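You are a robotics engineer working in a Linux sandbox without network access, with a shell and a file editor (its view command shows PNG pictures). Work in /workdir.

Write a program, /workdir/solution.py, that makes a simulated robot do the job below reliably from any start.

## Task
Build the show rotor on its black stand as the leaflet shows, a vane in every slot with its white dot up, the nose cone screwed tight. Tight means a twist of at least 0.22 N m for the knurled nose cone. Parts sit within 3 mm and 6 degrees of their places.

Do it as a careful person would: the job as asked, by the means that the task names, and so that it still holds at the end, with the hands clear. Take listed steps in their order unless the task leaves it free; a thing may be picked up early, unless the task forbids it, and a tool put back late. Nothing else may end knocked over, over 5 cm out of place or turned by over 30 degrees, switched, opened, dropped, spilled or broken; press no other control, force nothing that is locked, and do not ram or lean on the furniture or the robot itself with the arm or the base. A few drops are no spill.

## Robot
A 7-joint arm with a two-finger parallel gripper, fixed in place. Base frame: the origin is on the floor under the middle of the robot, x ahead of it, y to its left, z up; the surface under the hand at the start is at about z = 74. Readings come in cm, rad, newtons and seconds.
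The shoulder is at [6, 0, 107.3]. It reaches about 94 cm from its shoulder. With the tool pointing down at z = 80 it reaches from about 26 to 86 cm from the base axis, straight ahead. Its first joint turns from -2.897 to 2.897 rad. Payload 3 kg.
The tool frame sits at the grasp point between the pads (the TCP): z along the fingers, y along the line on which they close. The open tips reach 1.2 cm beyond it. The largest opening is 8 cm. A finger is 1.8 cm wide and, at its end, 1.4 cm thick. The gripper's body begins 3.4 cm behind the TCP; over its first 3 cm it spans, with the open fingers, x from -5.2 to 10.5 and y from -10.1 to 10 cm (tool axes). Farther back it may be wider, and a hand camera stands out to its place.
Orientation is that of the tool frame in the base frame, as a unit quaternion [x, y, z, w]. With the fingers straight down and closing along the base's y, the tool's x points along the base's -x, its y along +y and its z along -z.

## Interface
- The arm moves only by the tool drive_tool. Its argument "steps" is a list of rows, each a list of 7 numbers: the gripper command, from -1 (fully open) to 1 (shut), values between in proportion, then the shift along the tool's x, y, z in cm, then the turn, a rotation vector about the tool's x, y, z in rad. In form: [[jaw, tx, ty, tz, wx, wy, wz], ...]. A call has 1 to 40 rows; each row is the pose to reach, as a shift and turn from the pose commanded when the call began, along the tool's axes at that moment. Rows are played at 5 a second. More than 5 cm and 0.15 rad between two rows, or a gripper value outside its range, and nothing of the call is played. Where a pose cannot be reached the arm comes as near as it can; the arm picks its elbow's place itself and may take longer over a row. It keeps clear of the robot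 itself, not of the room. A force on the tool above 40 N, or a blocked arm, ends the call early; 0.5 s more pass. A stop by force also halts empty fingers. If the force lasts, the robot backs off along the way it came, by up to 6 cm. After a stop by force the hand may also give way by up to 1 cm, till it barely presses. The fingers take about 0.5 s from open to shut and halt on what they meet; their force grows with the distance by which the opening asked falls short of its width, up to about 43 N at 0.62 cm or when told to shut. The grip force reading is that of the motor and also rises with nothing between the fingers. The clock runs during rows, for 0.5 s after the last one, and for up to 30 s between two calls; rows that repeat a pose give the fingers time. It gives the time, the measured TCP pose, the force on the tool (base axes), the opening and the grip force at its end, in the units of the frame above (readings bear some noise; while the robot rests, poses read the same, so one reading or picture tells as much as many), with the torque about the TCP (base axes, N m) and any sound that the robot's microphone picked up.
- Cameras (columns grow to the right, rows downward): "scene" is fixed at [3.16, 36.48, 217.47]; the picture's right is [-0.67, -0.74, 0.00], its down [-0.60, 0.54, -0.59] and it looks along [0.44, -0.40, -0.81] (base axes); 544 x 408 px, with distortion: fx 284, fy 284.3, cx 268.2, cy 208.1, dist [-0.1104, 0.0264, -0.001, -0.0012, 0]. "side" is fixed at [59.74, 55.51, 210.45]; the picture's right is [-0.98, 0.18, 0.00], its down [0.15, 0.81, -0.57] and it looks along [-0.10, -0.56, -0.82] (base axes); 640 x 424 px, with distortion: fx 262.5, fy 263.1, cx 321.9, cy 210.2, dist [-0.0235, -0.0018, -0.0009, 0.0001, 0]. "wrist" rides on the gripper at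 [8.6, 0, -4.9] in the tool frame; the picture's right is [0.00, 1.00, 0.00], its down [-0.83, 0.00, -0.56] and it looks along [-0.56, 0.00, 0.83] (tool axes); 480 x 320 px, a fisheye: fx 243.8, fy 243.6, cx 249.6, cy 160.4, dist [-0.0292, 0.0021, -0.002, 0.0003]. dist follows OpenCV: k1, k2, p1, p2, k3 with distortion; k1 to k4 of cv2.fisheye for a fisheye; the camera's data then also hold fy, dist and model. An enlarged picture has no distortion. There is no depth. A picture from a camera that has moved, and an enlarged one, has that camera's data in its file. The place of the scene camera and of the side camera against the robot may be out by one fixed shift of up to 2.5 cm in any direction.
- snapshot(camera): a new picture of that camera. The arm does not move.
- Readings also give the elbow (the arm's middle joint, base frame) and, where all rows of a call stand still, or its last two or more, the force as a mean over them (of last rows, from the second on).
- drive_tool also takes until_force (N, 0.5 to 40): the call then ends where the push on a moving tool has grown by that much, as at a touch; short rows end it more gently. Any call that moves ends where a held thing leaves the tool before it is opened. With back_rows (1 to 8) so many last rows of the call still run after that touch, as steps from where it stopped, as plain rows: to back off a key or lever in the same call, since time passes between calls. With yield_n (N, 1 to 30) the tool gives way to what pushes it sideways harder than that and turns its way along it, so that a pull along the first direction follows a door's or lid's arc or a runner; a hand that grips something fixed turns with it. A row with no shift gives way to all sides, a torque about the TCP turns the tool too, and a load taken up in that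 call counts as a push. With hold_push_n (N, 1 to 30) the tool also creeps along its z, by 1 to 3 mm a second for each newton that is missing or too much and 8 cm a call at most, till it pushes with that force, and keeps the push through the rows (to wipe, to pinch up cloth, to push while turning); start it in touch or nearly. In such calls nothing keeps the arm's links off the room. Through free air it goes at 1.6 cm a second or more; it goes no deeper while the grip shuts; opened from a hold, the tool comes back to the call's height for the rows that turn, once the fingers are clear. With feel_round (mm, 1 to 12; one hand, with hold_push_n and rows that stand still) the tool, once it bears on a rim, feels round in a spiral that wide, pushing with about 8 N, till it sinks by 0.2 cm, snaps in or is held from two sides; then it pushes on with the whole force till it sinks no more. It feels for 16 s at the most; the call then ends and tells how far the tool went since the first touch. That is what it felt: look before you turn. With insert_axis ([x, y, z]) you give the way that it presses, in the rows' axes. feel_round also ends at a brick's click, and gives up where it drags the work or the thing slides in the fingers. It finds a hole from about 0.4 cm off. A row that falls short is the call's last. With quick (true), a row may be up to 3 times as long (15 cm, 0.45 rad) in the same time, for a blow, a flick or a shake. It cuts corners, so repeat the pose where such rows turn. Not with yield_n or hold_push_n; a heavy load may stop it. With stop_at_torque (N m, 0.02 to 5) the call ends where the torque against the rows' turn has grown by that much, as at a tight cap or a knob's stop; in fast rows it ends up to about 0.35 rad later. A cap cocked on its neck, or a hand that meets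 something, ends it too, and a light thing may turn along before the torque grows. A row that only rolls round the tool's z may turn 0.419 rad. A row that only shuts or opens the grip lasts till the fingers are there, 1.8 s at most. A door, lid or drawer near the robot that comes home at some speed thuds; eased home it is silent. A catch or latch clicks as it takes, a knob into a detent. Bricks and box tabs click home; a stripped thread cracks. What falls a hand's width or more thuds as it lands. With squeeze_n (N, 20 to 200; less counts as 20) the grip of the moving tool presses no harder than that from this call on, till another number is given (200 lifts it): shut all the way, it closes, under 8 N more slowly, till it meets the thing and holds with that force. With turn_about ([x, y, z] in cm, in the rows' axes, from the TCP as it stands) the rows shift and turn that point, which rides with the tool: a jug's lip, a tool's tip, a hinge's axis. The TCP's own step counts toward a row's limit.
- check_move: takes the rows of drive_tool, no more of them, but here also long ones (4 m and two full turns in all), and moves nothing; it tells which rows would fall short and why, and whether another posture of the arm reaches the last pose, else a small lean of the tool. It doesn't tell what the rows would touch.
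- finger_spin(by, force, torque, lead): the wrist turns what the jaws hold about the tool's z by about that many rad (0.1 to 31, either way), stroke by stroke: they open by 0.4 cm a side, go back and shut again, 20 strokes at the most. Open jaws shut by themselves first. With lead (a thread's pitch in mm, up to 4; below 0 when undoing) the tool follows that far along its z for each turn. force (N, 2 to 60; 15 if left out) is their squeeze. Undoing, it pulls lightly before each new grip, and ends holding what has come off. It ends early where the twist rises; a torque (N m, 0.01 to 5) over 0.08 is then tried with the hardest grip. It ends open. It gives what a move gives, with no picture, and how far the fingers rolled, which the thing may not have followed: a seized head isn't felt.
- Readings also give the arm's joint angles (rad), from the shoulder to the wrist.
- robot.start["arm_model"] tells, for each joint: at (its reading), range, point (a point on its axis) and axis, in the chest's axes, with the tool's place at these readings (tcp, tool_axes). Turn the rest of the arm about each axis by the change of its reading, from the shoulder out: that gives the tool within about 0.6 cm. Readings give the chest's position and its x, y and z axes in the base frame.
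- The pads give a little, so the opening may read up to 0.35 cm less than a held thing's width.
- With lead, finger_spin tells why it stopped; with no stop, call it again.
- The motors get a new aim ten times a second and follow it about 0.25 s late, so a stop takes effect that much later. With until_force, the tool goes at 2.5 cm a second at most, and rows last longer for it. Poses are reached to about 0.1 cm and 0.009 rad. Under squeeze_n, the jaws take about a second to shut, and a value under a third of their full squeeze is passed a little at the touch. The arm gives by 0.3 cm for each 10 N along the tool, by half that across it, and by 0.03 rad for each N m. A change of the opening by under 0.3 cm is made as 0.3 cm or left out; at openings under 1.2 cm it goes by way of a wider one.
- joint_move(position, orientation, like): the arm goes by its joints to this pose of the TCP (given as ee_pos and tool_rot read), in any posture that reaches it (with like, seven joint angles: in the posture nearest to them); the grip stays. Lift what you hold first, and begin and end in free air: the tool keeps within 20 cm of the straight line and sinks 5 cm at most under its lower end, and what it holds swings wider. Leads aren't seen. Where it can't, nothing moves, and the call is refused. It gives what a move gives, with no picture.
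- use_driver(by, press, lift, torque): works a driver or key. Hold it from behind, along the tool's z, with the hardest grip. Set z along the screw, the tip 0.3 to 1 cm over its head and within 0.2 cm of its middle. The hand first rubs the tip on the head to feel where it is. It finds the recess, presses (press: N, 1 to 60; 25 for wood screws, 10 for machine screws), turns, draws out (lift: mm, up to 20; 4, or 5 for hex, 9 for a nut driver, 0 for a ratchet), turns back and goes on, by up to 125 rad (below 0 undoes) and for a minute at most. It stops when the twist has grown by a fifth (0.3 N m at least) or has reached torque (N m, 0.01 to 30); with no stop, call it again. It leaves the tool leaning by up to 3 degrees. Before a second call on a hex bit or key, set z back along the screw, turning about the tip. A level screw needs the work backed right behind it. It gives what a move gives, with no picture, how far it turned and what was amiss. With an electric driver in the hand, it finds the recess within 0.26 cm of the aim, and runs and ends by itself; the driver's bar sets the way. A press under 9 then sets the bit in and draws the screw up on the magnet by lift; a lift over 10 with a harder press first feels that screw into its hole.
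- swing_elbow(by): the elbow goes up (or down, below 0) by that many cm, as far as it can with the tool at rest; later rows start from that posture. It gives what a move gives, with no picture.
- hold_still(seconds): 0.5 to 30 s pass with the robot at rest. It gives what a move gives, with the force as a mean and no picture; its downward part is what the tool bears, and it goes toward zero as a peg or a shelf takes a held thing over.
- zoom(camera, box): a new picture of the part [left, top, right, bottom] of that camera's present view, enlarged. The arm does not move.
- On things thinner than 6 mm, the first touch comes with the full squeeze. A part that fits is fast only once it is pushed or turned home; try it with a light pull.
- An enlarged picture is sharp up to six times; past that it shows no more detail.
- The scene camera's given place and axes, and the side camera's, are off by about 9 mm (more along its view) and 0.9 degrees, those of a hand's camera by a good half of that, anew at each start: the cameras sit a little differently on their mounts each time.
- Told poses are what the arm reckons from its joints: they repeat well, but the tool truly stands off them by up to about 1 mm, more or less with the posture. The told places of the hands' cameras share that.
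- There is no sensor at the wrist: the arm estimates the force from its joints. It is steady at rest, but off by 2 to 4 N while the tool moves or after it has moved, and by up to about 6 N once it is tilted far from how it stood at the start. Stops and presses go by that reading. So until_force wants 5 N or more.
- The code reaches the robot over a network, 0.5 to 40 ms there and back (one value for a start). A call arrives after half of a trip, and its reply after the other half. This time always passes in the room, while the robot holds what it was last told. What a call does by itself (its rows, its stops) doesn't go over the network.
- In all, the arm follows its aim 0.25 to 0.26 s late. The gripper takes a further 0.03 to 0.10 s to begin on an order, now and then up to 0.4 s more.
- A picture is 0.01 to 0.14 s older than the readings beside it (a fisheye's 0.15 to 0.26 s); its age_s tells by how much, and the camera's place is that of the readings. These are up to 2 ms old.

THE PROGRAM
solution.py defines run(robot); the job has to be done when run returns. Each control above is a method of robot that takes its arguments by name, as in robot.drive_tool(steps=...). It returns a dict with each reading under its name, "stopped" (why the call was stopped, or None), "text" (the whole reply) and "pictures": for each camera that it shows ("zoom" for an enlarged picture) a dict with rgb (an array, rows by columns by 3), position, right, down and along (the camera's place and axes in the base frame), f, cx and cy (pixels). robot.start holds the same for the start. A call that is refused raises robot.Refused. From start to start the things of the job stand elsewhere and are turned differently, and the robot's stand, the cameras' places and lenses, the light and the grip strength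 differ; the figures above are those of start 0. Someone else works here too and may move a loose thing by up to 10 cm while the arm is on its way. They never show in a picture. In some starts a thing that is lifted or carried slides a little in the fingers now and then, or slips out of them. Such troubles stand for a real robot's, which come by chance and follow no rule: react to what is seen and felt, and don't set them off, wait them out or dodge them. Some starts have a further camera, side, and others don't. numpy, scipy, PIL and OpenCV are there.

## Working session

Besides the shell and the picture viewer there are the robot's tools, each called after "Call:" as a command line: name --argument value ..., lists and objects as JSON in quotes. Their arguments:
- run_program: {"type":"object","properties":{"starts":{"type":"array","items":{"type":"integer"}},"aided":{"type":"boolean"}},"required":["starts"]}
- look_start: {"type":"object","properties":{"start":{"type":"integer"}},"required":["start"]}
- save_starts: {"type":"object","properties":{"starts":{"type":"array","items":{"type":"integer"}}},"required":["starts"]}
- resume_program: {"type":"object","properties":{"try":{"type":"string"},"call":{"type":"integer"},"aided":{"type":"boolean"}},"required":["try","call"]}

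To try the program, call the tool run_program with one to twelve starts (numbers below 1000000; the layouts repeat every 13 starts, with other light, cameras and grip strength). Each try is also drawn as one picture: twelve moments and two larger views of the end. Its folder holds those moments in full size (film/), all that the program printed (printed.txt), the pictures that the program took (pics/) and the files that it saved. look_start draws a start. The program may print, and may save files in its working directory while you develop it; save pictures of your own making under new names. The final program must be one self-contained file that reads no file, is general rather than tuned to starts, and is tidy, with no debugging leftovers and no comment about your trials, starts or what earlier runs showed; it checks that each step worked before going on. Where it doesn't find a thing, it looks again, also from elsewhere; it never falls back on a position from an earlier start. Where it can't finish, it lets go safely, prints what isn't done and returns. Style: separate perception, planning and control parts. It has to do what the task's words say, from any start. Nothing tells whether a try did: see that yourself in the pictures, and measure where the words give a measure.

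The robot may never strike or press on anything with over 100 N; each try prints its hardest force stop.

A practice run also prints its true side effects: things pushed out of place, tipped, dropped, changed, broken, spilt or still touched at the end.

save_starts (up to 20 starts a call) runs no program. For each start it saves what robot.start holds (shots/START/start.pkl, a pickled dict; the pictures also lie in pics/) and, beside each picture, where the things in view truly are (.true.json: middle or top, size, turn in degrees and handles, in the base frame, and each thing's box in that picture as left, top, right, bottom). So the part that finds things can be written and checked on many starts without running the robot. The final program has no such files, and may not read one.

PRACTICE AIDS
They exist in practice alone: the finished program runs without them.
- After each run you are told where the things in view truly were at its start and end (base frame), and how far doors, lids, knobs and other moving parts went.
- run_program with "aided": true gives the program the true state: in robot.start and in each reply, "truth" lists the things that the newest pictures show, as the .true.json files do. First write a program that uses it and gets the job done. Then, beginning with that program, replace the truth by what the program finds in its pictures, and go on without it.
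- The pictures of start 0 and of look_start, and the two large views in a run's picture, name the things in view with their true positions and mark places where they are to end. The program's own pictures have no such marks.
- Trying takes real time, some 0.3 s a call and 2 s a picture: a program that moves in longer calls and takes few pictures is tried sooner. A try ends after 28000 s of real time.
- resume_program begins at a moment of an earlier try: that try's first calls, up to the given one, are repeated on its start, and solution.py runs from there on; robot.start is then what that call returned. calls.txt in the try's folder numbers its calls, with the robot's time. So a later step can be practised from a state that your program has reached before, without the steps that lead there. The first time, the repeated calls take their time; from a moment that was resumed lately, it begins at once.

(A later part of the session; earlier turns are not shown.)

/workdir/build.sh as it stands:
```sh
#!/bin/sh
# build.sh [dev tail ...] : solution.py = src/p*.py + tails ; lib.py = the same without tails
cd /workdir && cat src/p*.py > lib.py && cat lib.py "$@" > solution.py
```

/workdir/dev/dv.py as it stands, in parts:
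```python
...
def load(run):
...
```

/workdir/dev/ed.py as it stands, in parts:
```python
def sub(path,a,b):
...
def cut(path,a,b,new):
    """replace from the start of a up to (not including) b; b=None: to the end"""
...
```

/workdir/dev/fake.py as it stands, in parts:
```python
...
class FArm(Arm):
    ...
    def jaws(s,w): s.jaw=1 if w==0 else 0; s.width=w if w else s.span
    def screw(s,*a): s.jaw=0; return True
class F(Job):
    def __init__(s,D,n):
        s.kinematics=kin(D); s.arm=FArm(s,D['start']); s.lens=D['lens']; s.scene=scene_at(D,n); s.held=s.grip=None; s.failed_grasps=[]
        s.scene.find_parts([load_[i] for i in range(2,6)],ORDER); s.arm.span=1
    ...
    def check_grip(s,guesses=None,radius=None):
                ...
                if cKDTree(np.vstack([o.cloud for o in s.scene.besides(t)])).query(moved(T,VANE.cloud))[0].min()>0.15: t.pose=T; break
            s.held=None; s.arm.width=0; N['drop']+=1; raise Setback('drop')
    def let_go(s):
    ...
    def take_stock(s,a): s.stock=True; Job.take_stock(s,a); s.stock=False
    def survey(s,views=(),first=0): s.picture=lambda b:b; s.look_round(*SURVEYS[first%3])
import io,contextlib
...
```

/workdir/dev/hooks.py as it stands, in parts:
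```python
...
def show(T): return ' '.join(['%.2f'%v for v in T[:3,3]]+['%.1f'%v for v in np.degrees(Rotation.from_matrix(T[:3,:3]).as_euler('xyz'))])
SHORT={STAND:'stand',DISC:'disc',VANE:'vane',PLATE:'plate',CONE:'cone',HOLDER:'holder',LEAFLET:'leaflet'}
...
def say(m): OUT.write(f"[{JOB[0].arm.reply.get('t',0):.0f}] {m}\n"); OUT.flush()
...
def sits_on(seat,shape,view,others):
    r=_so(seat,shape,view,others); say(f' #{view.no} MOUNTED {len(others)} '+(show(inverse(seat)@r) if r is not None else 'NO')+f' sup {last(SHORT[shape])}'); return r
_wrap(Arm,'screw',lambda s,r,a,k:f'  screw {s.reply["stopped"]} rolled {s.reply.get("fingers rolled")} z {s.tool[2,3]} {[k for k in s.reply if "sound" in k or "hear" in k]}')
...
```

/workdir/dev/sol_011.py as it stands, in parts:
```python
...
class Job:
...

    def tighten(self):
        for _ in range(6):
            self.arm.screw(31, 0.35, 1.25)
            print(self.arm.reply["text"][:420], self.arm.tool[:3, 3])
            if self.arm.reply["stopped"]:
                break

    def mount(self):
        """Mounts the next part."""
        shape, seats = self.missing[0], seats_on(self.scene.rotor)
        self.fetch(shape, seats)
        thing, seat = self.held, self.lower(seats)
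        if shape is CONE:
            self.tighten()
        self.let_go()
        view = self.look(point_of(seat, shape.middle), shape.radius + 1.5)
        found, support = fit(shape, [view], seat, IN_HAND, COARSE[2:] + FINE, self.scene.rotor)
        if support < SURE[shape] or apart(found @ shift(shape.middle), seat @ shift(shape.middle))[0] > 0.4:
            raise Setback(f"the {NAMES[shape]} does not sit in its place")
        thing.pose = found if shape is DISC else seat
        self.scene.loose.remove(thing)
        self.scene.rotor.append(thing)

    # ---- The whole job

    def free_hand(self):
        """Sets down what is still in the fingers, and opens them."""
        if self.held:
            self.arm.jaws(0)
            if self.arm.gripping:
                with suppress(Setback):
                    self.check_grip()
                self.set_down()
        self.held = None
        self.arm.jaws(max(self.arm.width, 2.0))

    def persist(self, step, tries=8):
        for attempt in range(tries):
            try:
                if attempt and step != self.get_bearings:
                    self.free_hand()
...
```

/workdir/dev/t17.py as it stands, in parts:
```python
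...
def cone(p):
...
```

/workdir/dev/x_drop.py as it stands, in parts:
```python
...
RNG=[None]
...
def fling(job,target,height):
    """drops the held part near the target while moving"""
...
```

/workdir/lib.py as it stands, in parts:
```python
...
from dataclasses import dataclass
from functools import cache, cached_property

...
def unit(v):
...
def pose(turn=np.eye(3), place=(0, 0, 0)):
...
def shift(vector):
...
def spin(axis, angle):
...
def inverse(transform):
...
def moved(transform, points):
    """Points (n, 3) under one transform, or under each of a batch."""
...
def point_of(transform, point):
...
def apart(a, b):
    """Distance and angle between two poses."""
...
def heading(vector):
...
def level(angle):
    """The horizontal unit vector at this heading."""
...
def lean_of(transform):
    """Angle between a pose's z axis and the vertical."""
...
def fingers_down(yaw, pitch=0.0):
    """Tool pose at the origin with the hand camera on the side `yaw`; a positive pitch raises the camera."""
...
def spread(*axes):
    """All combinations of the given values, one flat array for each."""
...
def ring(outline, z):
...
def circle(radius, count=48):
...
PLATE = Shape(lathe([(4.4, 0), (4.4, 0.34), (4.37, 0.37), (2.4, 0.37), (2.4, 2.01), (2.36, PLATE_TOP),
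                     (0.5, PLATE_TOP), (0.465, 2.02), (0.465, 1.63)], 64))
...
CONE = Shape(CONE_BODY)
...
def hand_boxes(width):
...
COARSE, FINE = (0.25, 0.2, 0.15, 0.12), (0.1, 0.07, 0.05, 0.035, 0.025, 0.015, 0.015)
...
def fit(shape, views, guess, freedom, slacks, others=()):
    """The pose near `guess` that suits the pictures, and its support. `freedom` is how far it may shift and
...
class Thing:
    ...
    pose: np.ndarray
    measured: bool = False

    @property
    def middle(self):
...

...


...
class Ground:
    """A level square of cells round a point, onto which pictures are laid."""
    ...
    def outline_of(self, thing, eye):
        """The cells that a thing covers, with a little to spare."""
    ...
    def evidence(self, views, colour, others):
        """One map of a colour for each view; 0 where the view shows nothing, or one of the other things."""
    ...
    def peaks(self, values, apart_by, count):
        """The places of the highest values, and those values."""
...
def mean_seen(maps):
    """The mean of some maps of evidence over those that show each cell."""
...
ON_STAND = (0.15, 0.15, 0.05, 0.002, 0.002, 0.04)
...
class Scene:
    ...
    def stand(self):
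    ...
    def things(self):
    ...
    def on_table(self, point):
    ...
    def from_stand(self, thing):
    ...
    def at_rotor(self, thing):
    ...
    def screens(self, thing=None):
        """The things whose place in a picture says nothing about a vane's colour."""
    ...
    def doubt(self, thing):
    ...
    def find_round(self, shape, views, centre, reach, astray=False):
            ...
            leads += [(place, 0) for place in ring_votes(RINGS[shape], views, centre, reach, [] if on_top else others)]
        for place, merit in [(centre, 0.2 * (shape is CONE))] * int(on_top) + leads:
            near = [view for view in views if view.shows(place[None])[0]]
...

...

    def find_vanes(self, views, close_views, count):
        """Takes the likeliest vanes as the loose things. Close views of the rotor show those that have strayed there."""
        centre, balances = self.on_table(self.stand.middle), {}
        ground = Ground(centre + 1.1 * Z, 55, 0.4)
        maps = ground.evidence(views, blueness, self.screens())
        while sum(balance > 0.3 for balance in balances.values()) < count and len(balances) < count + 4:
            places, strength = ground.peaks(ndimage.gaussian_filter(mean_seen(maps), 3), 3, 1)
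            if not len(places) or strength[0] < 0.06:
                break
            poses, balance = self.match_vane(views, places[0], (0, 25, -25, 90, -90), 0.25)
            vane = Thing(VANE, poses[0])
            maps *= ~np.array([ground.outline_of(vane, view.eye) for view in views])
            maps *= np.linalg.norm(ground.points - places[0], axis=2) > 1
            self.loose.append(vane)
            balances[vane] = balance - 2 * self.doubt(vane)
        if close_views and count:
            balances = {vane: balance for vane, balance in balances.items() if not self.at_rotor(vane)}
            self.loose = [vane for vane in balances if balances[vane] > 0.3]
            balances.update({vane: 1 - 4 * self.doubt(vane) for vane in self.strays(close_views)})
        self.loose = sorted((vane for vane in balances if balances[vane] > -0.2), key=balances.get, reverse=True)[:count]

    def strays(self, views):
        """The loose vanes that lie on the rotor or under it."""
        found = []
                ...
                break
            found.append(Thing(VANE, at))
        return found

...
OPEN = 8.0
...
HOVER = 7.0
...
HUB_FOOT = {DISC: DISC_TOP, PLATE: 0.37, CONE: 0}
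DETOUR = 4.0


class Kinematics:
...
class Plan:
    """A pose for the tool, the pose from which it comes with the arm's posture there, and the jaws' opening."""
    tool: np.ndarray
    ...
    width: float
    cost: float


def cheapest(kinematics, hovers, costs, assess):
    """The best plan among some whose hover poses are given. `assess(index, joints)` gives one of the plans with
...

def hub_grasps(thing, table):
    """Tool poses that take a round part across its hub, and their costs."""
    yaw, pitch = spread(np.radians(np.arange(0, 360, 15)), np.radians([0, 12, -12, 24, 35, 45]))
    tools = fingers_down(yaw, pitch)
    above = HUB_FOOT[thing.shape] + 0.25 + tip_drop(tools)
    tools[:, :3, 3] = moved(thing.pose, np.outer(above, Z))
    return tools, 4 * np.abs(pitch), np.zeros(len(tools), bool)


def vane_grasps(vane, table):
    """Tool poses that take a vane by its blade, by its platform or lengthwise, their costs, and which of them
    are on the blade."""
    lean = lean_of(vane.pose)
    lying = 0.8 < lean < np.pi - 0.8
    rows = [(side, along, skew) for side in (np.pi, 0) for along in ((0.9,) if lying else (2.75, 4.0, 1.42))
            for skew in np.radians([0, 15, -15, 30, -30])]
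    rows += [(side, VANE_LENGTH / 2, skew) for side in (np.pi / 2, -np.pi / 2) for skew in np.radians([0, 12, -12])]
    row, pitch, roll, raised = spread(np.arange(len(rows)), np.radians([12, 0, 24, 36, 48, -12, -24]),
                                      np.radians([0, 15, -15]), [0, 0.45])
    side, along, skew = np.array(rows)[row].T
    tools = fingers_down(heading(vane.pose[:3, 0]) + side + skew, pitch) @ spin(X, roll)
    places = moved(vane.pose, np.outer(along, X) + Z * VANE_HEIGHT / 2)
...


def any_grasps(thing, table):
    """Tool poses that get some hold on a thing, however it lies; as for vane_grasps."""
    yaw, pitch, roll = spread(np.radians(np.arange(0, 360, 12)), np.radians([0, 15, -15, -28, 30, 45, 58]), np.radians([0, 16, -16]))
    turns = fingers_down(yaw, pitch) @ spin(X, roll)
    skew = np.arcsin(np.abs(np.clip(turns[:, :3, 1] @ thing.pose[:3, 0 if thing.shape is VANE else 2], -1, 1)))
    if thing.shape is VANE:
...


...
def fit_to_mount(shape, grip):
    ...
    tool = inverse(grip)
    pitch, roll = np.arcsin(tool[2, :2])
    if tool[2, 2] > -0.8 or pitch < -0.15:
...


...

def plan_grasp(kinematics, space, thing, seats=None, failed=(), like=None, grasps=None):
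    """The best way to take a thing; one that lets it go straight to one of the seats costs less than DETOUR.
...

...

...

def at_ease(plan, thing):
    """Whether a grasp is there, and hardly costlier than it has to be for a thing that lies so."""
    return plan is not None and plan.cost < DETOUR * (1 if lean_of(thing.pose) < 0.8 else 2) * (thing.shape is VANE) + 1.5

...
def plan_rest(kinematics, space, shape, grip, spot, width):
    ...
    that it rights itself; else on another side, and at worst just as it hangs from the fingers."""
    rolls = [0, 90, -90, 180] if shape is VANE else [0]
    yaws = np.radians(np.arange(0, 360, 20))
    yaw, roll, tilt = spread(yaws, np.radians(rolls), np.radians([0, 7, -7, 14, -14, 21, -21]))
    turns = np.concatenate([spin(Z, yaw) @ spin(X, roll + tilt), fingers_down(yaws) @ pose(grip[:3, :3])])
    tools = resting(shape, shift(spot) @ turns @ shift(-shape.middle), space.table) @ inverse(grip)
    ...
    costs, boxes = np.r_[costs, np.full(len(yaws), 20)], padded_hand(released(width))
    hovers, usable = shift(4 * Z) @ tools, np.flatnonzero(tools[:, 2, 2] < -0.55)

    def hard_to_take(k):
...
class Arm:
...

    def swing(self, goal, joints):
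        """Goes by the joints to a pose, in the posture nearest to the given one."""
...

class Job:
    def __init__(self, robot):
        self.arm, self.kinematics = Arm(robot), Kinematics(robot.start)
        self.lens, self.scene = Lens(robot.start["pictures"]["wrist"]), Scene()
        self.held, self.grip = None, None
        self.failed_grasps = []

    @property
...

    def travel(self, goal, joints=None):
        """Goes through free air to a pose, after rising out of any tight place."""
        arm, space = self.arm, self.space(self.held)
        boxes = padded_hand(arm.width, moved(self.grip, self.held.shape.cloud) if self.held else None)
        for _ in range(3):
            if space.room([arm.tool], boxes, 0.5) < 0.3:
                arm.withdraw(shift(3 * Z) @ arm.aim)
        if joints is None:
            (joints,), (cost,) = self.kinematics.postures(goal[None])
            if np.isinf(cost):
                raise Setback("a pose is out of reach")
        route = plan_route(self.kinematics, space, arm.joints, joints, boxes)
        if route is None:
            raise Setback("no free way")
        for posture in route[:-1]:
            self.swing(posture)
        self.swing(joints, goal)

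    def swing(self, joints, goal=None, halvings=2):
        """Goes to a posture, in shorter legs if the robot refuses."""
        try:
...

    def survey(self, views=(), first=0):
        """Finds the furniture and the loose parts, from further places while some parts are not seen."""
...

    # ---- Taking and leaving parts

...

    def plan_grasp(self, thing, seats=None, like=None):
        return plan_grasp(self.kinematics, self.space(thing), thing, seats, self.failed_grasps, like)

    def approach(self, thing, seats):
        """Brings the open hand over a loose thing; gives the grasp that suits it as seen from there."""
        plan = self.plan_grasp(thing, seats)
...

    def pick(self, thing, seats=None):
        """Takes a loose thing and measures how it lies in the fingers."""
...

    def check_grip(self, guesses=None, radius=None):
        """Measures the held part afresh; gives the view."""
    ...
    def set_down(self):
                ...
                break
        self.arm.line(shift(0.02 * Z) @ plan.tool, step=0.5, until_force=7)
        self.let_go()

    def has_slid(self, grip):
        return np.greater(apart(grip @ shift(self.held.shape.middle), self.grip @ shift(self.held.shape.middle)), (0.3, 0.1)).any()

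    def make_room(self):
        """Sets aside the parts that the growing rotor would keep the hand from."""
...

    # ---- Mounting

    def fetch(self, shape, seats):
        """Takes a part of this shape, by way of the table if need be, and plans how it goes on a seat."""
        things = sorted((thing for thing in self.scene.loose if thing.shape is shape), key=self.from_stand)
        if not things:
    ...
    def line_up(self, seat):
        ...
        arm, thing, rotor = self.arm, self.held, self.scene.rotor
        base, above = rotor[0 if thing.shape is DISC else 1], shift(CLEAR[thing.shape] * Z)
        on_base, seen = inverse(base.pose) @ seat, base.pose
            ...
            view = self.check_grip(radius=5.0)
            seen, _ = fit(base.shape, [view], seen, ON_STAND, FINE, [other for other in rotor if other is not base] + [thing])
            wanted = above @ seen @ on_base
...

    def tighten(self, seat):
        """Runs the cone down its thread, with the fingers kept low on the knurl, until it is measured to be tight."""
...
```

```bash
cd /workdir && PYTHONPATH=dev:$PYTHONPATH python3 - <<'E'
from ed import *
sub('p4','''        for place, merit in [(centre, 0.2 * (shape is CONE))] * int(on_top) + leads:''','''        for place, merit in leads:''')
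cut('p4','    def find_vanes(','    def strays(','''    def find_vanes(self, views, close_views, count):
        """Takes the likeliest vanes as the loose things. Close views of the rotor show those that have strayed there."""
        ground, merits = Ground(self.on_table(self.stand.middle) + 1.1 * Z, 55, 0.4), {}
        maps = ground.evidence(views, blueness, self.screens())
        for _ in range(count + 4):
            places, strength = ground.peaks(ndimage.gaussian_filter(mean_seen(maps), 3), 3, 1)
            if sum(merit > 0.3 for merit in merits.values()) >= count or not len(places) or strength[0] < 0.06:
                break
            poses, balance = self.match_vane(views, places[0], (0, 25, -25, 90, -90), 0.25)
            vane = Thing(VANE, poses[0])
            maps *= ~np.array([ground.outline_of(vane, view.eye) for view in views])
            maps *= np.linalg.norm(ground.points - places[0], axis=2) > 1
            if balance > -0.2:
                self.loose.append(vane)
                merits[vane] = min(balance, 0.25 if close_views and self.at_rotor(vane) else 1) - 2 * self.doubt(vane)
        self.loose = [vane for vane in merits if merits[vane] > 0.3]
        for stray in self.strays(close_views) if close_views and count else ():
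            merits = {vane: merit for vane, merit in merits.items()
                      if merit > 0.3 or np.linalg.norm(vane.middle - stray.middle) > 4}
            merits[stray] = 0.8 - 2 * self.doubt(stray)
        self.loose = sorted(merits, key=merits.get, reverse=True)[:count]

''')
sub('p4','''    measured: bool = False
''','''    measured: bool = False
    set_aside: bool = False
''')
sub('p4','found.append(Thing(VANE, at))','found.append(Thing(VANE, at, measured=True))')

sub('p5','''DETOUR = 4.0
''','''DETOUR = 4.0
UNDERSIDE, SKIM = 4.4, 0.4
''')
sub('p5','''    """A pose for the tool, the pose from which it comes with the arm's posture there, and the jaws' opening."""''',
'''    """A pose for the tool, the pose from which it comes with the arm's posture there, the jaws' opening, and how
    far a thing has to go sideways before it is lifted."""''')
sub('p5','''    cost: float

''','''    cost: float
    aside: tuple = (0, 0, 0)

''')
cut('p5','def hub_grasps(','def vane_grasps(','''def hub_grasps(thing, table):
    """Tool poses that take a round part across its hub; as for vane_grasps."""
    lean = lean_of(thing.pose)
    if lean > 0.8:
        return knurl_grasps(thing, table)
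    yaw, pitch = spread(np.radians(np.arange(0, 360, 15)), np.radians([0, 12, -12, 24, 35, 45]))
    tools = fingers_down(yaw, pitch)
    tools[:, 2, 3] = HUB_FOOT[thing.shape] + 0.25 + tip_drop(tools)
    return (thing.pose if lean > 0.05 else shift(thing.pose[:3, 3])) @ tools, 4 * np.abs(pitch), np.zeros(len(tools), bool)


def knurl_grasps(cone, table):
    """Tool poses that take the cone where it lies on its side; those that lean far to its nose can stand it up."""
    side, skew, pitch = spread([0, np.pi], np.radians([0, 8, -8]), np.radians([50, 44, -25, 0, 24]))
    tools = shift(point_of(cone.pose, 0.9 * Z)) @ fingers_down(heading(cone.pose[:3, 2]) + side + skew, pitch)
    turns_up = np.where(side == 0, pitch < -0.4, pitch > 0.7)
    tools[:, 2, 3] = np.maximum(tools[:, 2, 3], table + 0.25 + tip_drop(tools))
    return tools, DETOUR * (2 - turns_up) + 5 * np.abs(skew) + np.abs(pitch - 0.87) / 3, np.zeros(len(tools), bool)


''')
cut('p5','def any_grasps(','    turns = fingers_down(yaw, pitch) @ spin(X, roll)\n    skew','''def any_grasps(thing, table):
    """Tool poses that get some hold on a thing, however it lies; as for vane_grasps."""
    yaw, pitch, roll = spread(np.radians(np.arange(0, 360, 12)), np.radians([0, 15, -15, -28, 30, 45, 58]),
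                              np.radians([0, 16, -16]))
''')
sub('p5','''    pitch, roll = np.arcsin(tool[2, :2])''','''    pitch, roll = np.arcsin(np.clip(tool[2, :2], -1, 1))''')
cut('p5','def plan_grasp(','def at_ease(','''def ways_out(space, thing):
    """The level shifts, the shortest first, that bring a thing to where it can be lifted straight up."""
    roof, cloud = cKDTree(space.points[:2, space.points[2] > space.table + UNDERSIDE].T), thing.cloud[::3]

    def touches(tree, points, gap):
        return np.isfinite(tree.query(points[:, :tree.m], distance_upper_bound=gap)[0]).any()

    if thing.middle[2] > space.table + UNDERSIDE or not touches(roof, cloud, 0.25):
        return [np.zeros(3)]
    solid, ways = cKDTree(space.points.T), []
    for direction in ring(circle(1, 24), 0):
        for way in np.outer(np.arange(1, 14), direction):
            if touches(solid, cloud + SKIM * Z + way, 0.15):
                break
            if not touches(roof, cloud + way, 0.5):
                ways.append(way)
                break
    return sorted(ways, key=np.linalg.norm)


def plan_grasp(kinematics, space, thing, seats=None, failed=(), like=None, grasps=None):
    """The best way to take a thing; one that lets it go straight to one of the seats costs less than DETOUR.
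    Tool poses like the failed ones are shunned, and those turned like a given one preferred."""
    tools, costs, on_blade = (grasps or (vane_grasps if thing.shape is VANE else hub_grasps))(thing, space.table)
    itself, inward, exits = Space([thing], -np.inf), heading(kinematics.shoulder - thing.middle), ways_out(space, thing)
    bias = 0.1 * (1 - np.cos(heading(tools[:, :3, 0]) - inward)) + (0 if like is None else apart(tools, like)[1] > 0.45)
    bias += sum(3.0 * (np.array(apart(tools, tool)).T < (1.0, 0.3)).all(axis=1) for tool in failed)

    def gets_out(tool, span, aside):
        shifts = np.vstack([SKIM * Z + np.outer([0.3, 0.6, 1], aside), aside + np.outer([1.5, 3, 5, HOVER], Z)])
        return space.room(shift(shifts[3 * (not aside.any()):]) @ tool, padded_hand(span), 0.2) > 0.1

    def assess(k, joints):
        tool, span = pinch(tools[k], thing, on_blade[k])
        way = tool @ shift(np.outer([0, -1.5, -3.5, -HOVER], Z))
        options = []
        for width in np.clip([span + 1.3, span + 0.7], 1.5, OPEN) if span < OPEN - 0.6 else ():
            if space.room(way[:1], padded_hand(width), 0.2) > 0.12 and itself.room(way[:1], hand_boxes(width), 0.1) > 0.08:
                options.append((tightness(space.room(way, padded_hand(width), 0.5)) + 0.3 * len(options), width))
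        cost, width = min(options, default=(np.inf, 0))
        aside = None if np.isinf(cost) else next((aside for aside in exits if gets_out(tool, span, aside)), None)
        if aside is None:
            return None
        postures, reached = kinematics.follow([way[-1], tool, shift(aside) @ tool], joints)
        if not reached or not space.forearm_clear(kinematics.forward(postures)[1]):
            return None
        grip = squared(thing.shape, inverse(tool) @ thing.pose)
        if seats is not None and costs[k] < DETOUR and not (
                fit_to_mount(thing.shape, grip) and plan_seat(kinematics, space, thing.shape, grip, seats, span)):
            cost += DETOUR
        return Plan(tool, way[-1], postures[0], width, cost, tuple(aside))

    return cheapest(kinematics, tools @ shift(-HOVER * Z), costs + bias, assess) if exits else None


''')
sub('p5','''    return plan is not None and plan.cost < DETOUR * (1 if lean_of(thing.pose) < 0.8 else 2) * (thing.shape is VANE) + 1.5''',
'''    return plan is not None and plan.cost < DETOUR * ((thing.shape is VANE) + (lean_of(thing.pose) > 0.8)) + 1.5''')
sub('p5','''    rolls = [0, 90, -90, 180] if shape is VANE else [0]
    yaws = np.radians(np.arange(0, 360, 20))
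    yaw, roll, tilt = spread(yaws, np.radians(rolls), np.radians([0, 7, -7, 14, -14, 21, -21]))
''','''    rolls, tilts, yaws = [0, 90, -90, 180], np.arange(-21, 22, 7), np.radians(np.arange(0, 360, 20))
    if shape is not VANE:
        rolls, tilts, grip = [0], np.arange(-36, 37, 4), grip @ spin(Z, heading(grip[1, :3]))
    yaw, roll, tilt = spread(yaws, np.radians(rolls), np.radians(tilts))
''')
sub('p5','''    hovers, usable = shift(4 * Z) @ tools, np.flatnonzero(tools[:, 2, 2] < -0.55)
''','''    hovers, usable = shift(4 * Z) @ tools, np.flatnonzero(tools[:, 2, 2] < -0.55)
''')

cut('p7','    def travel(','    def swing(','''    def travel(self, goal, joints=None):
        """Goes through free air to a pose, after backing out of any tight place."""
        arm, space = self.arm, self.space(self.held)
        boxes = padded_hand(arm.width, moved(self.grip, self.held.shape.cloud) if self.held else None)
        if joints is None:
            (joints,), (cost,) = self.kinematics.postures(goal[None])
            if np.isinf(cost) or space.room([goal], boxes) < 1.5:
                raise Setback("a viewpoint is out of reach")
        for _ in range(3):
            if space.room([arm.tool, shift(2 * Z) @ arm.tool, shift(4 * Z) @ arm.tool], boxes, 0.5) < 0.3:
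                ways = [shift(np.outer([1, 2, 3], back)) @ arm.aim for back in (Z, -arm.aim[:3, 2])]
                arm.withdraw(max(ways, key=lambda way: space.room(way, boxes, 0.2))[-1])
        route = plan_route(self.kinematics, space, arm.joints, joints, boxes)
        if route is None:
            raise Setback("there is no free way")
        for posture in route[:-1]:
            self.swing(posture)
        self.swing(joints, goal)

''')
cut('p7','    def survey(','    # ---- Taking','''    def survey(self, views=(), close_views=(), first=0):
        """Finds the furniture and the loose parts, from further places while some parts are not seen."""
        surveys = [SURVEYS[(first + k) % len(SURVEYS)] for k in range(len(SURVEYS))]
        views = list(views) or self.look_round(*surveys[0])
        self.scene.find_furniture(views)
        self.scene.find_parts(views, self.missing, close_views)
        for places in surveys[1:]:
            if len(self.scene.loose) < len(self.missing):
                views += self.look_round(*places)
                self.scene.find_parts(views, self.missing, close_views)

''')
cut('p7','    def plan_grasp(','    def approach(','''    def plan_grasp(self, thing, seats=None, like=None):
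        plan = partial(plan_grasp, self.kinematics, self.space(thing), thing, seats, self.failed_grasps, like)
        return plan() or plan(grasps=any_grasps)

''')
cut('p7','    def pick(','    def check_grip(','''    def descend(self, plan):
        """Goes from above a grasp down to it, with open jaws."""
        arm = self.arm
        if abs(plan.width - arm.width) > 0.3:
            arm.jaws(plan.width)
        arm.reach(plan.hover, plan.tool @ shift(-(HOVER if any(plan.aside) else 3) * Z))
        if not arm.line(plan.tool, step=0.6, until_force=9):
            arm.withdraw(plan.hover)
            raise Setback("the fingers met something")

    def pick(self, thing, seats=None):
        """Takes a thing and measures how it lies in the fingers."""
        arm, plan = self.arm, self.approach(thing, seats)
        self.failed_grasps.append(plan.tool)
        self.descend(plan)
        arm.jaws(0)
        grip = inverse(arm.tool) @ thing.pose
        self.held, self.grip = thing, squared(thing.shape, grip)
        if thing in self.scene.rotor:
            self.scene.rotor.remove(thing)
            self.scene.loose.append(thing)
        if any(plan.aside):
            raised = shift(SKIM * Z) @ arm.aim
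            arm.expect(arm.line(raised, shift(plan.aside) @ raised, step=0.5, until_force=12))
        arm.withdraw(shift(HOVER * Z) @ arm.aim)
        self.check_grip([self.grip, grip])
        self.failed_grasps.pop()

''')
sub('p7','''        self.arm.line(shift(0.02 * Z) @ plan.tool, step=0.5, until_force=7)
        self.let_go()
''','''        self.arm.line(shift(0.02 * Z) @ plan.tool, step=0.5, until_force=7)
        self.let_go()
        thing.set_aside = True
''')
cut('p7','    def make_room(','    # ---- Mounting','''    @cache
    def hemmed_in(self, thing):
        """Whether the growing rotor would keep the hand from a loose part."""
        scene = self.scene
        if thing.shape is DISC or scene.from_stand(thing) > 20:
            return False
        space = Space(finished(scene.rotor) + scene.furniture, scene.table)
        return scene.at_rotor(thing) or not at_ease(plan_grasp(self.kinematics, space, thing), thing)

    def make_room(self):
        while things := [thing for thing in self.scene.loose[::-1] if not thing.set_aside and self.hemmed_in(thing)]:
            self.pick(self.choose(things))
            self.set_down()

    def choose(self, things):
        """The first of these things that can be taken, or else what is in their way: a loose thing, or at worst a
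        mounted vane that hangs over one."""
        scene, first = self.scene, things[0]
        neighbours = [other for thing in things for other in scene.near(thing, 10, scene.loose) if not other.set_aside]
        if first.measured and scene.at_rotor(first) and PLATE in self.missing:
            neighbours += sorted(scene.rotor[2:], key=lambda vane: np.linalg.norm(vane.middle - first.middle))[:3]
        for thing in dict.fromkeys(things + neighbours):
            if self.plan_grasp(thing):
                return thing
        scene.doubts.append(first.middle)
        raise Setback("no part can be taken")

''')
sub('p7','key=self.from_stand)','key=self.scene.from_stand)')
sub('p7','''        base, above = rotor[0 if thing.shape is DISC else 1], shift(CLEAR[thing.shape] * Z)''',
'''        base, above = rotor[1 if thing.shape in (VANE, PLATE) else -1], shift(CLEAR[thing.shape] * Z)''')
sub('p7','''            seen, _ = fit(base.shape, [view], seen, ON_STAND, FINE, [other for other in rotor if other is not base] + [thing])''',
'''            seen = measure_mounted(base.shape, view, seen, [other for other in rotor if other is not base] + [thing])''')
cut('p7','    def tighten(',None,'''    def tighten(self):
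        """Runs the cone down its thread, with the fingers kept low on the knurl, until it is measured to be tight."""
        arm, to_go, seat = self.arm, THREAD_ANGLE, seats_on(self.scene.rotor[:-1])[0]
        for _ in range(8):
            rolled, stopped = arm.screw(np.clip(to_go, 2, 16), 1.2 * TIGHT, THREAD_LEAD)
            to_go = 0 if stopped else max(0, to_go - rolled)
            height = seat[2, 3] + KNURL_GRIP + 0.1 * THREAD_LEAD * to_go / (2 * np.pi)
            arm.line(shift((height - arm.tool[2, 3]) * Z) @ arm.aim, step=0.4, until_force=9)
            if not to_go and self.twist_home():
                arm.withdraw(shift(HOVER * Z) @ arm.aim)
                self.tight = self.seated(CONE, [seat], self.scene.rotor[:-1]) is not None
                break
        if not self.tight:
            raise Setback("the nose cone is not tight on its seat")

    def seated(self, shape, seats, others):
        """The part as it sits on one of the seats, seen from where the hand is; None if none sits there."""
        view = self.look(point_of(seats[0], shape.middle), shape.radius + 1.5)
        return next(filter(None, (sits_on(seat, shape, view, others) for seat in seats)), None)

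    def mount(self):
        """Mounts the next part."""
        scene, shape, seats = self.scene, self.missing[0], seats_on(self.scene.rotor)
        self.fetch(shape, seats)
        thing, seat = self.held, self.lower(seats)
        if shape is CONE:
            mounted, self.held = Thing(CONE, seat), None
        else:
            self.let_go()
            mounted = self.seated(shape, [seat], scene.rotor)
        if mounted is None:
            raise Setback(f"the {NAMES[shape]} does not sit in its place")
        scene.loose.remove(thing)
        scene.rotor.append(mounted)

    def return_to_cone(self):
        """Brings the open jaws round the cone that already stands on the stud."""
        plan = self.plan_grasp(self.scene.rotor[-1], seats_on(self.scene.rotor[:-1]))
        if plan is None or plan.cost > DETOUR:
            raise Setback("there is no way to turn the nose cone")
        self.arm.jaws(plan.width)
        self.travel(plan.hover, plan.joints)
        self.descend(plan)

    # ---- The whole job

    def advance(self):
        """Does the next step of the leaflet."""
        if self.missing:
            self.make_room()
            self.mount()
        else:
            self.return_to_cone()
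        if not self.missing:
            self.tighten()

    def free_hand(self):
        """Sets down what is still in the fingers, and opens them."""
        if self.held:
            self.arm.jaws(0)
            if self.arm.gripping:
                with suppress(Setback):
                    self.check_grip()
                self.set_down()
        self.held = None
        self.arm.jaws(max(self.arm.width, 2.0))

    def look_at_rotor(self, height, distance, turn, pitch):
        target = point_of(self.scene.stand.pose, height * Z)
        self.travel(viewpoint(self.lens, target, distance, self.bearing(target) + np.pi + turn, pitch))
        return target

    def take_stock(self, attempt):
        """Finds out afresh where the parts are, and whether the next one has come to sit on the rotor."""
        self.free_hand()
        rotor, turn, close_views = self.scene.rotor, (0, -0.4, 0.4)[attempt % 3], []
        del rotor[len(ORDER):]
        shape, seat = self.missing[0], seats_on(rotor)[0]
        self.look_at_rotor(8, 21, 3 * turn, 0.35)
        mounted = self.seated(shape, [seat, shift(0.6 * Z) @ seat] if shape is CONE else [seat], rotor)
        rotor += [mounted] if mounted else []
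        self.scene.loose = [thing for thing in self.scene.loose if self.missing]
        if self.missing:
            for side, pitch in [(2.1, -0.2), (1.1, -0.3), (0, 0.5), (0, -0.3), (-1.1, -0.3), (-2.1, -0.2)]:
                with suppress(Setback):
                    close_views.append(self.look(self.look_at_rotor(4, 33, side + turn, pitch), 14))
            self.survey(close_views=close_views, first=(attempt - 1) // 2)

    def persist(self, step, tries):
        for attempt in range(tries):
            try:
                if attempt and step != self.get_bearings:
                    self.take_stock(attempt)
                return step()
            except (Setback, self.arm.robot.Refused) as setback:
                print(f"Setback: {setback}.")
        raise Setback("the same step failed again and again")

    def build(self):
        self.persist(self.get_bearings, 3)
        while not self.tight:
            self.persist(self.advance, 14)


def run(robot):
    job = Job(robot)
    try:
        job.build()
        print("The rotor is built and its nose cone is tight.")
    except Setback as setback:
        left = [f"mounting the {NAMES[shape]}" for shape in job.missing] + ["tightening the nose cone"]
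        print(f"Gave up: {setback}. Not done: {', '.join(left)}.")
    finally:
        with suppress(Setback):
            job.free_hand()
            job.arm.withdraw(shift(8 * Z) @ job.arm.aim)
''')
sub('p7','''        self.failed_grasps = []
''','''        self.failed_grasps, self.tight = [], False
''')
sub('p1','from functools import cache, cached_property','from functools import cache, cached_property, partial')
sub('dev/hooks.py',"""(show(inverse(seat)@r) if r is not None else 'NO')""","""('yes' if r is not None else 'NO')""")
E
./build.sh dev/hooks.py; python3 -c "import lib"; python3 -m pyflakes lib.py 2>&1 | head
```

```text
python3.13: No module named pyflakes
```

```bash
cd /workdir && PYTHONPATH=dev:$PYTHONPATH python3 - <<'E'
from ed import *
cut('p7','    def free_hand(','    def persist(','''    def free_hand(self):
        """Sets down what is still in the fingers, and opens them."""
        if self.held:
            self.arm.jaws(0)
            if self.arm.gripping:
                with suppress(Setback):
                    self.check_grip()
                self.set_down()
            else:
                self.scene.loose.remove(self.held)
        self.held = None
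        self.arm.jaws(max(self.arm.width, 2.0))

    def face_rotor(self, height, distance, turn, pitch):
        """Turns the camera on a point of the rotor's axis; gives that point."""
        target = point_of(self.scene.stand.pose, height * Z)
        self.travel(viewpoint(self.lens, target, distance, self.bearing(target) + np.pi + turn, pitch))
        return target

    def take_stock(self, attempt):
        """Finds out afresh whether the next part has come to sit on the rotor, and where the others are."""
        self.free_hand()
        rotor, turn, close_views = self.scene.rotor, (0, -0.4, 0.4)[(attempt - 1) % 3], []
        self.face_rotor(8, 21, 3 * turn, 0.35)
        del rotor[len(ORDER):]
        shape, seat = self.missing[0], seats_on(rotor)[0]
        mounted = self.seated(shape, [seat, shift(0.6 * Z) @ seat] if shape is CONE else [seat], rotor)
        rotor += [mounted] if mounted else []
        if not self.missing:
            self.scene.loose = []
            return
        for side, pitch in ROUND_THE_ROTOR:
            with suppress(Setback):
                close_views.append(self.look(self.face_rotor(4, 33, side + turn, pitch), 14))
        self.survey(close_views=close_views, first=(attempt - 1) // 2)

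''')
sub('p7','''

class Job:''','''ROUND_THE_ROTOR = [(0, 0.5), (2.1, -0.2), (1.1, -0.3), (0, -0.3), (-1.1, -0.3), (-2.1, -0.2)]


class Job:''')
E
cat > dev/x_stress.py <<'E'

DROPS={VANE:[.35,4],DISC:[.6,1],PLATE:[.7,1],CONE:[.8,1]}
def truths(job):
    r=job.arm.robot.snapshot(camera='scene'); return [t for t in r.get('truth',[]) if any(k in t['name'] for k in ('vane','disc','plate','cone')) and 'holder' not in t['name'] and 'tray' not in t['name']]
_pk=Job.pick
def pick(self,thing,seats=None):
    if RNG[0] is None: RNG[0]=np.random.default_rng(int(self.lens.focal*1000)+SEED)
    _pk(self,thing,seats); rng=RNG[0]; d=DROPS[thing.shape]; st=self.scene.stand.middle
    if d[1] and rng.random()<d[0]*(len(self.scene.rotor)/7 if thing.shape is VANE else 1):
        r=rng.uniform(0,13) if rng.random()<.65 else rng.uniform(0,1)*self.scene.from_stand(thing)
        target=st+r*level(heading(thing.middle-st)+rng.normal()*.5)
        if fling(self,target-2*unit((target-thing.middle)*(1,1,0)),rng.uniform(13,16)):
            d[1]-=1; self.held=thing; self.arm.robot.hold_still(seconds=1); raise Setback('flung')
Job.pick=pick
_sv=Job.survey
def survey(self,*a,**k):
    _sv(self,*a,**k); T=truths(self); st=self.scene.stand.middle; things=self.scene.loose+self.scene.rotor[1:]
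    for t in T:
        c=np.array(t['centre']); m=[x for x in things if SHORT[x.shape] in t['name']]; e=min([np.linalg.norm(x.middle-c) for x in m]+[99]); r=np.linalg.norm((c-st)[:2])
        if e>1.5 or t['tilt']>12 or (r<14 and c[2]<79): say(f'  truth {t["name"]} {c} tilt {t["tilt"]} r {r:.1f} err {e:.1f}')
Job.survey=survey
SEED=0
E
./build.sh dev/hooks.py dev/x_drop.py dev/x_stress.py; python3 -c "
import json,glob
T=json.load(open(glob.glob('/workdir/shots/0/pics/*scene*.true.json')[0])); print([t['name'] for t in (T if isinstance(T,list) else T['things'])])"; sed -i 's/def screw(s,\*a): s.jaw=0; return True/def screw(s,*a): s.jaw=0; return 16,False/; s/s.failed_grasps=\[\]$/s.failed_grasps=[]; s.tight=False/; s/def survey(s,views=(),first=0)/def twist_home(s): return True\n    def look(s,*a): return 0\n    def survey(s,views=(),close_views=(),first=0)/' dev/fake.py; sed -i 's/s.held=None; s.arm.width=0; N/t.measured=True; t.set_aside=False; s.scene.loose[s.scene.loose.index(t)]=Thing(t.shape,t.pose,True); s.held=None; s.arm.width=0; N/' dev/fake.py; (python3 dev/fake.py 0.3 1 1 2 3 4 > /tmp/a 2>&1 &  python3 dev/fake.py 0.3 1 5 6 7 8; wait; cat /tmp/a)
```

```text
['slotted rotor disc', 'locking plate', 'rotor vane', 'rotor vane', 'rotor vane', 'rotor vane', 'rotor vane', 'rotor vane', 'rotor vane', 'rotor vane', 'rotor vane', 'rotor vane', 'knurled nose cone', 'vane holder']
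5 ok {'swing': 109, 'inspect': 20, 'pick': 20, 'drop': 4, 'refused': 1} {} 12s
6 ok {'swing': 188, 'inspect': 32, 'pick': 32, 'drop': 8, 'refused': 2} {} 25s
7 ok {'swing': 181, 'inspect': 31, 'pick': 31, 'drop': 9} {} 18s
8 ok {'swing': 162, 'inspect': 26, 'pick': 26, 'drop': 7, 'refused': 2} {} 20s
1 ok {'swing': 107, 'inspect': 22, 'pick': 22, 'drop': 3} {} 16s
2 ok {'swing': 360, 'inspect': 46, 'pick': 46, 'drop': 20, 'refused': 1} {} 37s
3 ok {'swing': 171, 'inspect': 28, 'pick': 28, 'drop': 8} {} 25s
4 ok {'swing': 181, 'inspect': 33, 'pick': 33, 'drop': 7} {} 21s
```

Call:
run_program --starts '[2,4,6]' --aided true

```text
start 2: the program ran to its end; ended at 2498 s after 1403 calls; force stops 1, the hardest at 40 N; side effects: none; picture: runs/020_start2/film.png
truly, at the start (base frame, cm): slotted rotor disc middle [49.9, 44.6, 76.1], turned 106.0 degrees; locking plate middle [43.3, 10.9, 75.0], turned -177.0 degrees; rotor vane middle [54.4, 6.7, 75.2], turned -33.0 degrees; rotor vane middle [75.3, 47.5, 75.2], turned -109.0 degrees; rotor vane middle [67.0, 18.6, 75.2], turned 147.0 degrees; rotor vane middle [64.8, 51.4, 74.9], turned 143.0 degrees; rotor vane middle [56.6, 26.2, 75.2], turned -5.0 degrees; rotor vane middle [71.0, 10.0, 75.2], turned -90.0 degrees; rotor vane middle [54.3, -3.7, 75.2], turned 94.0 degrees; rotor vane middle [63.6, -23.8, 75.2], turned 83.0 degrees; rotor vane middle [63.3, -3.6, 75.5], turned 135.0 degrees; rotor vane middle [67.7, -12.5, 75.5], turned 64.0 degrees; knurled nose cone middle [46.7, -14.8, 76.1], turned -124.0 degrees
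truly, at the end (base frame, cm): slotted rotor disc middle [57.5, 16.0, 81.1], turned 86.0 degrees; locking plate middle [57.5, 15.9, 82.8], turned -14.0 degrees; rotor vane middle [57.0, 9.4, 80.5], turned -94.0 degrees; rotor vane middle [63.6, 13.5, 80.5], turned -22.0 degrees; rotor vane middle [53.3, 10.9, 80.5], turned -130.0 degrees; rotor vane middle [63.8, 17.6, 80.5], turned 14.0 degrees; rotor vane middle [51.1, 14.3, 80.5], turned -166.0 degrees; rotor vane middle [57.9, 22.5, 80.5], turned 86.0 degrees; rotor vane middle [54.0, 21.5, 80.5], turned 122.0 degrees; rotor vane middle [61.7, 21.0, 80.5], turned 50.0 degrees; rotor vane middle [51.4, 18.4, 80.5], turned 158.0 degrees; rotor vane middle [61.0, 10.4, 80.5], turned -58.0 degrees; knurled nose cone middle [57.5, 16.0, 85.9], turned 105.0 degrees; vane holder middle [67.4, -4.0, 74.7], turned -90.0 degrees; show rotor leaflet middle [87.5, 15.4, 87.3], turned -94.0 degrees; vane holder middle [64.5, 39.0, 74.7], turned -112.0 degrees
Setback: flung.
Setback: the fingers met something.
Setback: the vane is not where it was.
Setback: flung.
Setback: flung.
Setback: the vane is not where it was.
Setback: flung.
Setback: the vane cannot be taken the right way.
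Setback: the nose cone is not where it was.
Setback: the nose cone is not where it was.
Setback: the vane cannot be taken the right way.
Setback: the vane cannot be taken the right way.
Setback: the vane cannot be taken the right way.
Setback: flung.
Setback: the fingers met something.
Setback: flung.
The rotor is built and its nose cone is tight.

start 4: the program ran to its end; ended at 1909 s after 942 calls; force stops 0; side effects: none; picture: runs/020_start4/film.png
truly, at the start (base frame, cm): slotted rotor disc middle [49.8, 55.3, 76.1], turned 172.0 degrees; locking plate middle [55.8, 35.1, 75.0], turned -88.0 degrees; rotor vane middle [74.4, 39.2, 75.2], turned 80.0 degrees; rotor vane middle [74.7, 25.6, 75.2], turned -112.0 degrees; rotor vane middle [75.5, 55.9, 75.2], turned 66.0 degrees; rotor vane middle [65.2, 36.8, 75.6], turned -52.0 degrees; rotor vane middle [63.4, 24.6, 75.2], turned 129.0 degrees; rotor vane middle [73.6, 1.4, 75.2], turned -137.0 degrees; rotor vane middle [66.5, -15.4, 75.2], turned -101.0 degrees; rotor vane middle [55.2, 0.7, 75.2], turned -57.0 degrees; rotor vane middle [60.9, -4.9, 75.4], turned 100.0 degrees; rotor vane middle [75.1, 10.9, 75.2], turned -87.0 degrees; knurled nose cone middle [47.5, 22.1, 76.1], turned -129.0 degrees; vane holder middle [65.9, 2.4, 74.7], turned -92.0 degrees
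truly, at the end (base frame, cm): slotted rotor disc middle [57.5, 21.0, 81.1], turned 89.0 degrees; locking plate middle [57.5, 21.0, 82.8], turned 108.0 degrees; rotor vane middle [51.3, 23.1, 80.5], turned 161.0 degrees; rotor vane middle [57.4, 14.4, 80.5], turned -91.0 degrees; rotor vane middle [53.6, 15.7, 80.5], turned -127.0 degrees; rotor vane middle [53.7, 26.3, 80.5], turned 125.0 degrees; rotor vane middle [63.8, 22.9, 80.5], turned 17.0 degrees; rotor vane middle [61.4, 26.2, 80.5], turned 53.0 degrees; rotor vane middle [51.2, 19.0, 80.5], turned -163.0 degrees; rotor vane middle [63.7, 18.8, 80.5], turned -19.0 degrees; rotor vane middle [57.6, 27.5, 80.5], turned 89.0 degrees; rotor vane middle [61.3, 15.6, 80.5], turned -55.0 degrees; knurled nose cone middle [57.5, 21.0, 85.9], turned -9.0 degrees; vane holder middle [65.9, 2.4, 74.7], turned -92.0 degrees; vane holder middle [66.5, 41.5, 74.7], turned -87.0 degrees; show rotor leaflet middle [88.5, 22.3, 87.3], turned -91.0 degrees
Setback: flung.
Setback: the vane is not where it was.
Setback: the vane is not where it was.
Setback: the nose cone is not where it was.
Setback: the nose cone is not where it was.
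Setback: flung.
Setback: flung.
Setback: flung.
Setback: the fingers met something.
Setback: the nose cone is not where it was.
Setback: the nose cone is not where it was.
Setback: flung.
Setback: flung.
The rotor is built and its nose cone is tight.

start 6: the program ran to its end; ended at 1448 s after 817 calls; force stops 0; side effects: none; picture: runs/020_start6/film.png
truly, at the start (base frame, cm): slotted rotor disc middle [53.2, 42.8, 76.1], turned -134.0 degrees; locking plate middle [46.6, 7.5, 75.0], turned -115.0 degrees; rotor vane middle [67.5, 48.8, 75.2], turned -125.0 degrees; rotor vane middle [81.7, 43.1, 75.2], turned 65.0 degrees; rotor vane middle [67.9, 18.3, 75.2], turned 16.0 degrees; rotor vane middle [53.8, 29.8, 75.2], turned -171.0 degrees; rotor vane middle [66.0, 27.7, 75.6], turned 179.0 degrees; rotor vane middle [46.2, 23.2, 75.2], turned 51.0 degrees; rotor vane middle [33.1, 7.8, 75.2], turned -179.0 degrees; rotor vane middle [55.4, -13.4, 75.2], turned -42.0 degrees; rotor vane middle [44.2, -22.9, 75.2], turned -53.0 degrees; rotor vane middle [68.8, 10.4, 75.2], turned -52.0 degrees; knurled nose cone middle [41.8, -13.0, 76.1], turned -11.0 degrees; vane holder middle [67.4, -4.0, 74.7], turned -90.0 degrees
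truly, at the end (base frame, cm): slotted rotor disc middle [57.5, 16.0, 81.1], turned -88.0 degrees; locking plate middle [57.5, 16.1, 82.8], turned -37.0 degrees; rotor vane middle [63.8, 14.2, 80.5], turned -16.0 degrees; rotor vane middle [63.7, 18.3, 80.5], turned 20.0 degrees; rotor vane middle [53.8, 10.6, 80.5], turned -124.0 degrees; rotor vane middle [51.2, 17.9, 80.5], turned 164.0 degrees; rotor vane middle [51.3, 13.8, 80.5], turned -160.0 degrees; rotor vane middle [53.5, 21.2, 80.5], turned 128.0 degrees; rotor vane middle [57.7, 9.5, 80.5], turned -88.0 degrees; rotor vane middle [61.5, 10.9, 80.5], turned -52.0 degrees; rotor vane middle [61.2, 21.5, 80.5], turned 56.0 degrees; rotor vane middle [57.3, 22.6, 80.5], turned 92.0 degrees; knurled nose cone middle [57.5, 16.0, 85.9], turned -120.0 degrees; show rotor leaflet middle [85.3, 9.6, 87.3], turned -91.0 degrees; vane holder middle [66.7, 35.1, 74.7], turned -90.0 degrees; vane holder middle [67.4, -4.0, 74.7], turned -90.0 degrees
Setback: flung.
Setback: flung.
Setback: flung.
Setback: flung.
Setback: the vane is not where it was.
Setback: the vane is not where it was.
Setback: flung.
The rotor is built and its nose cone is tight.
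```

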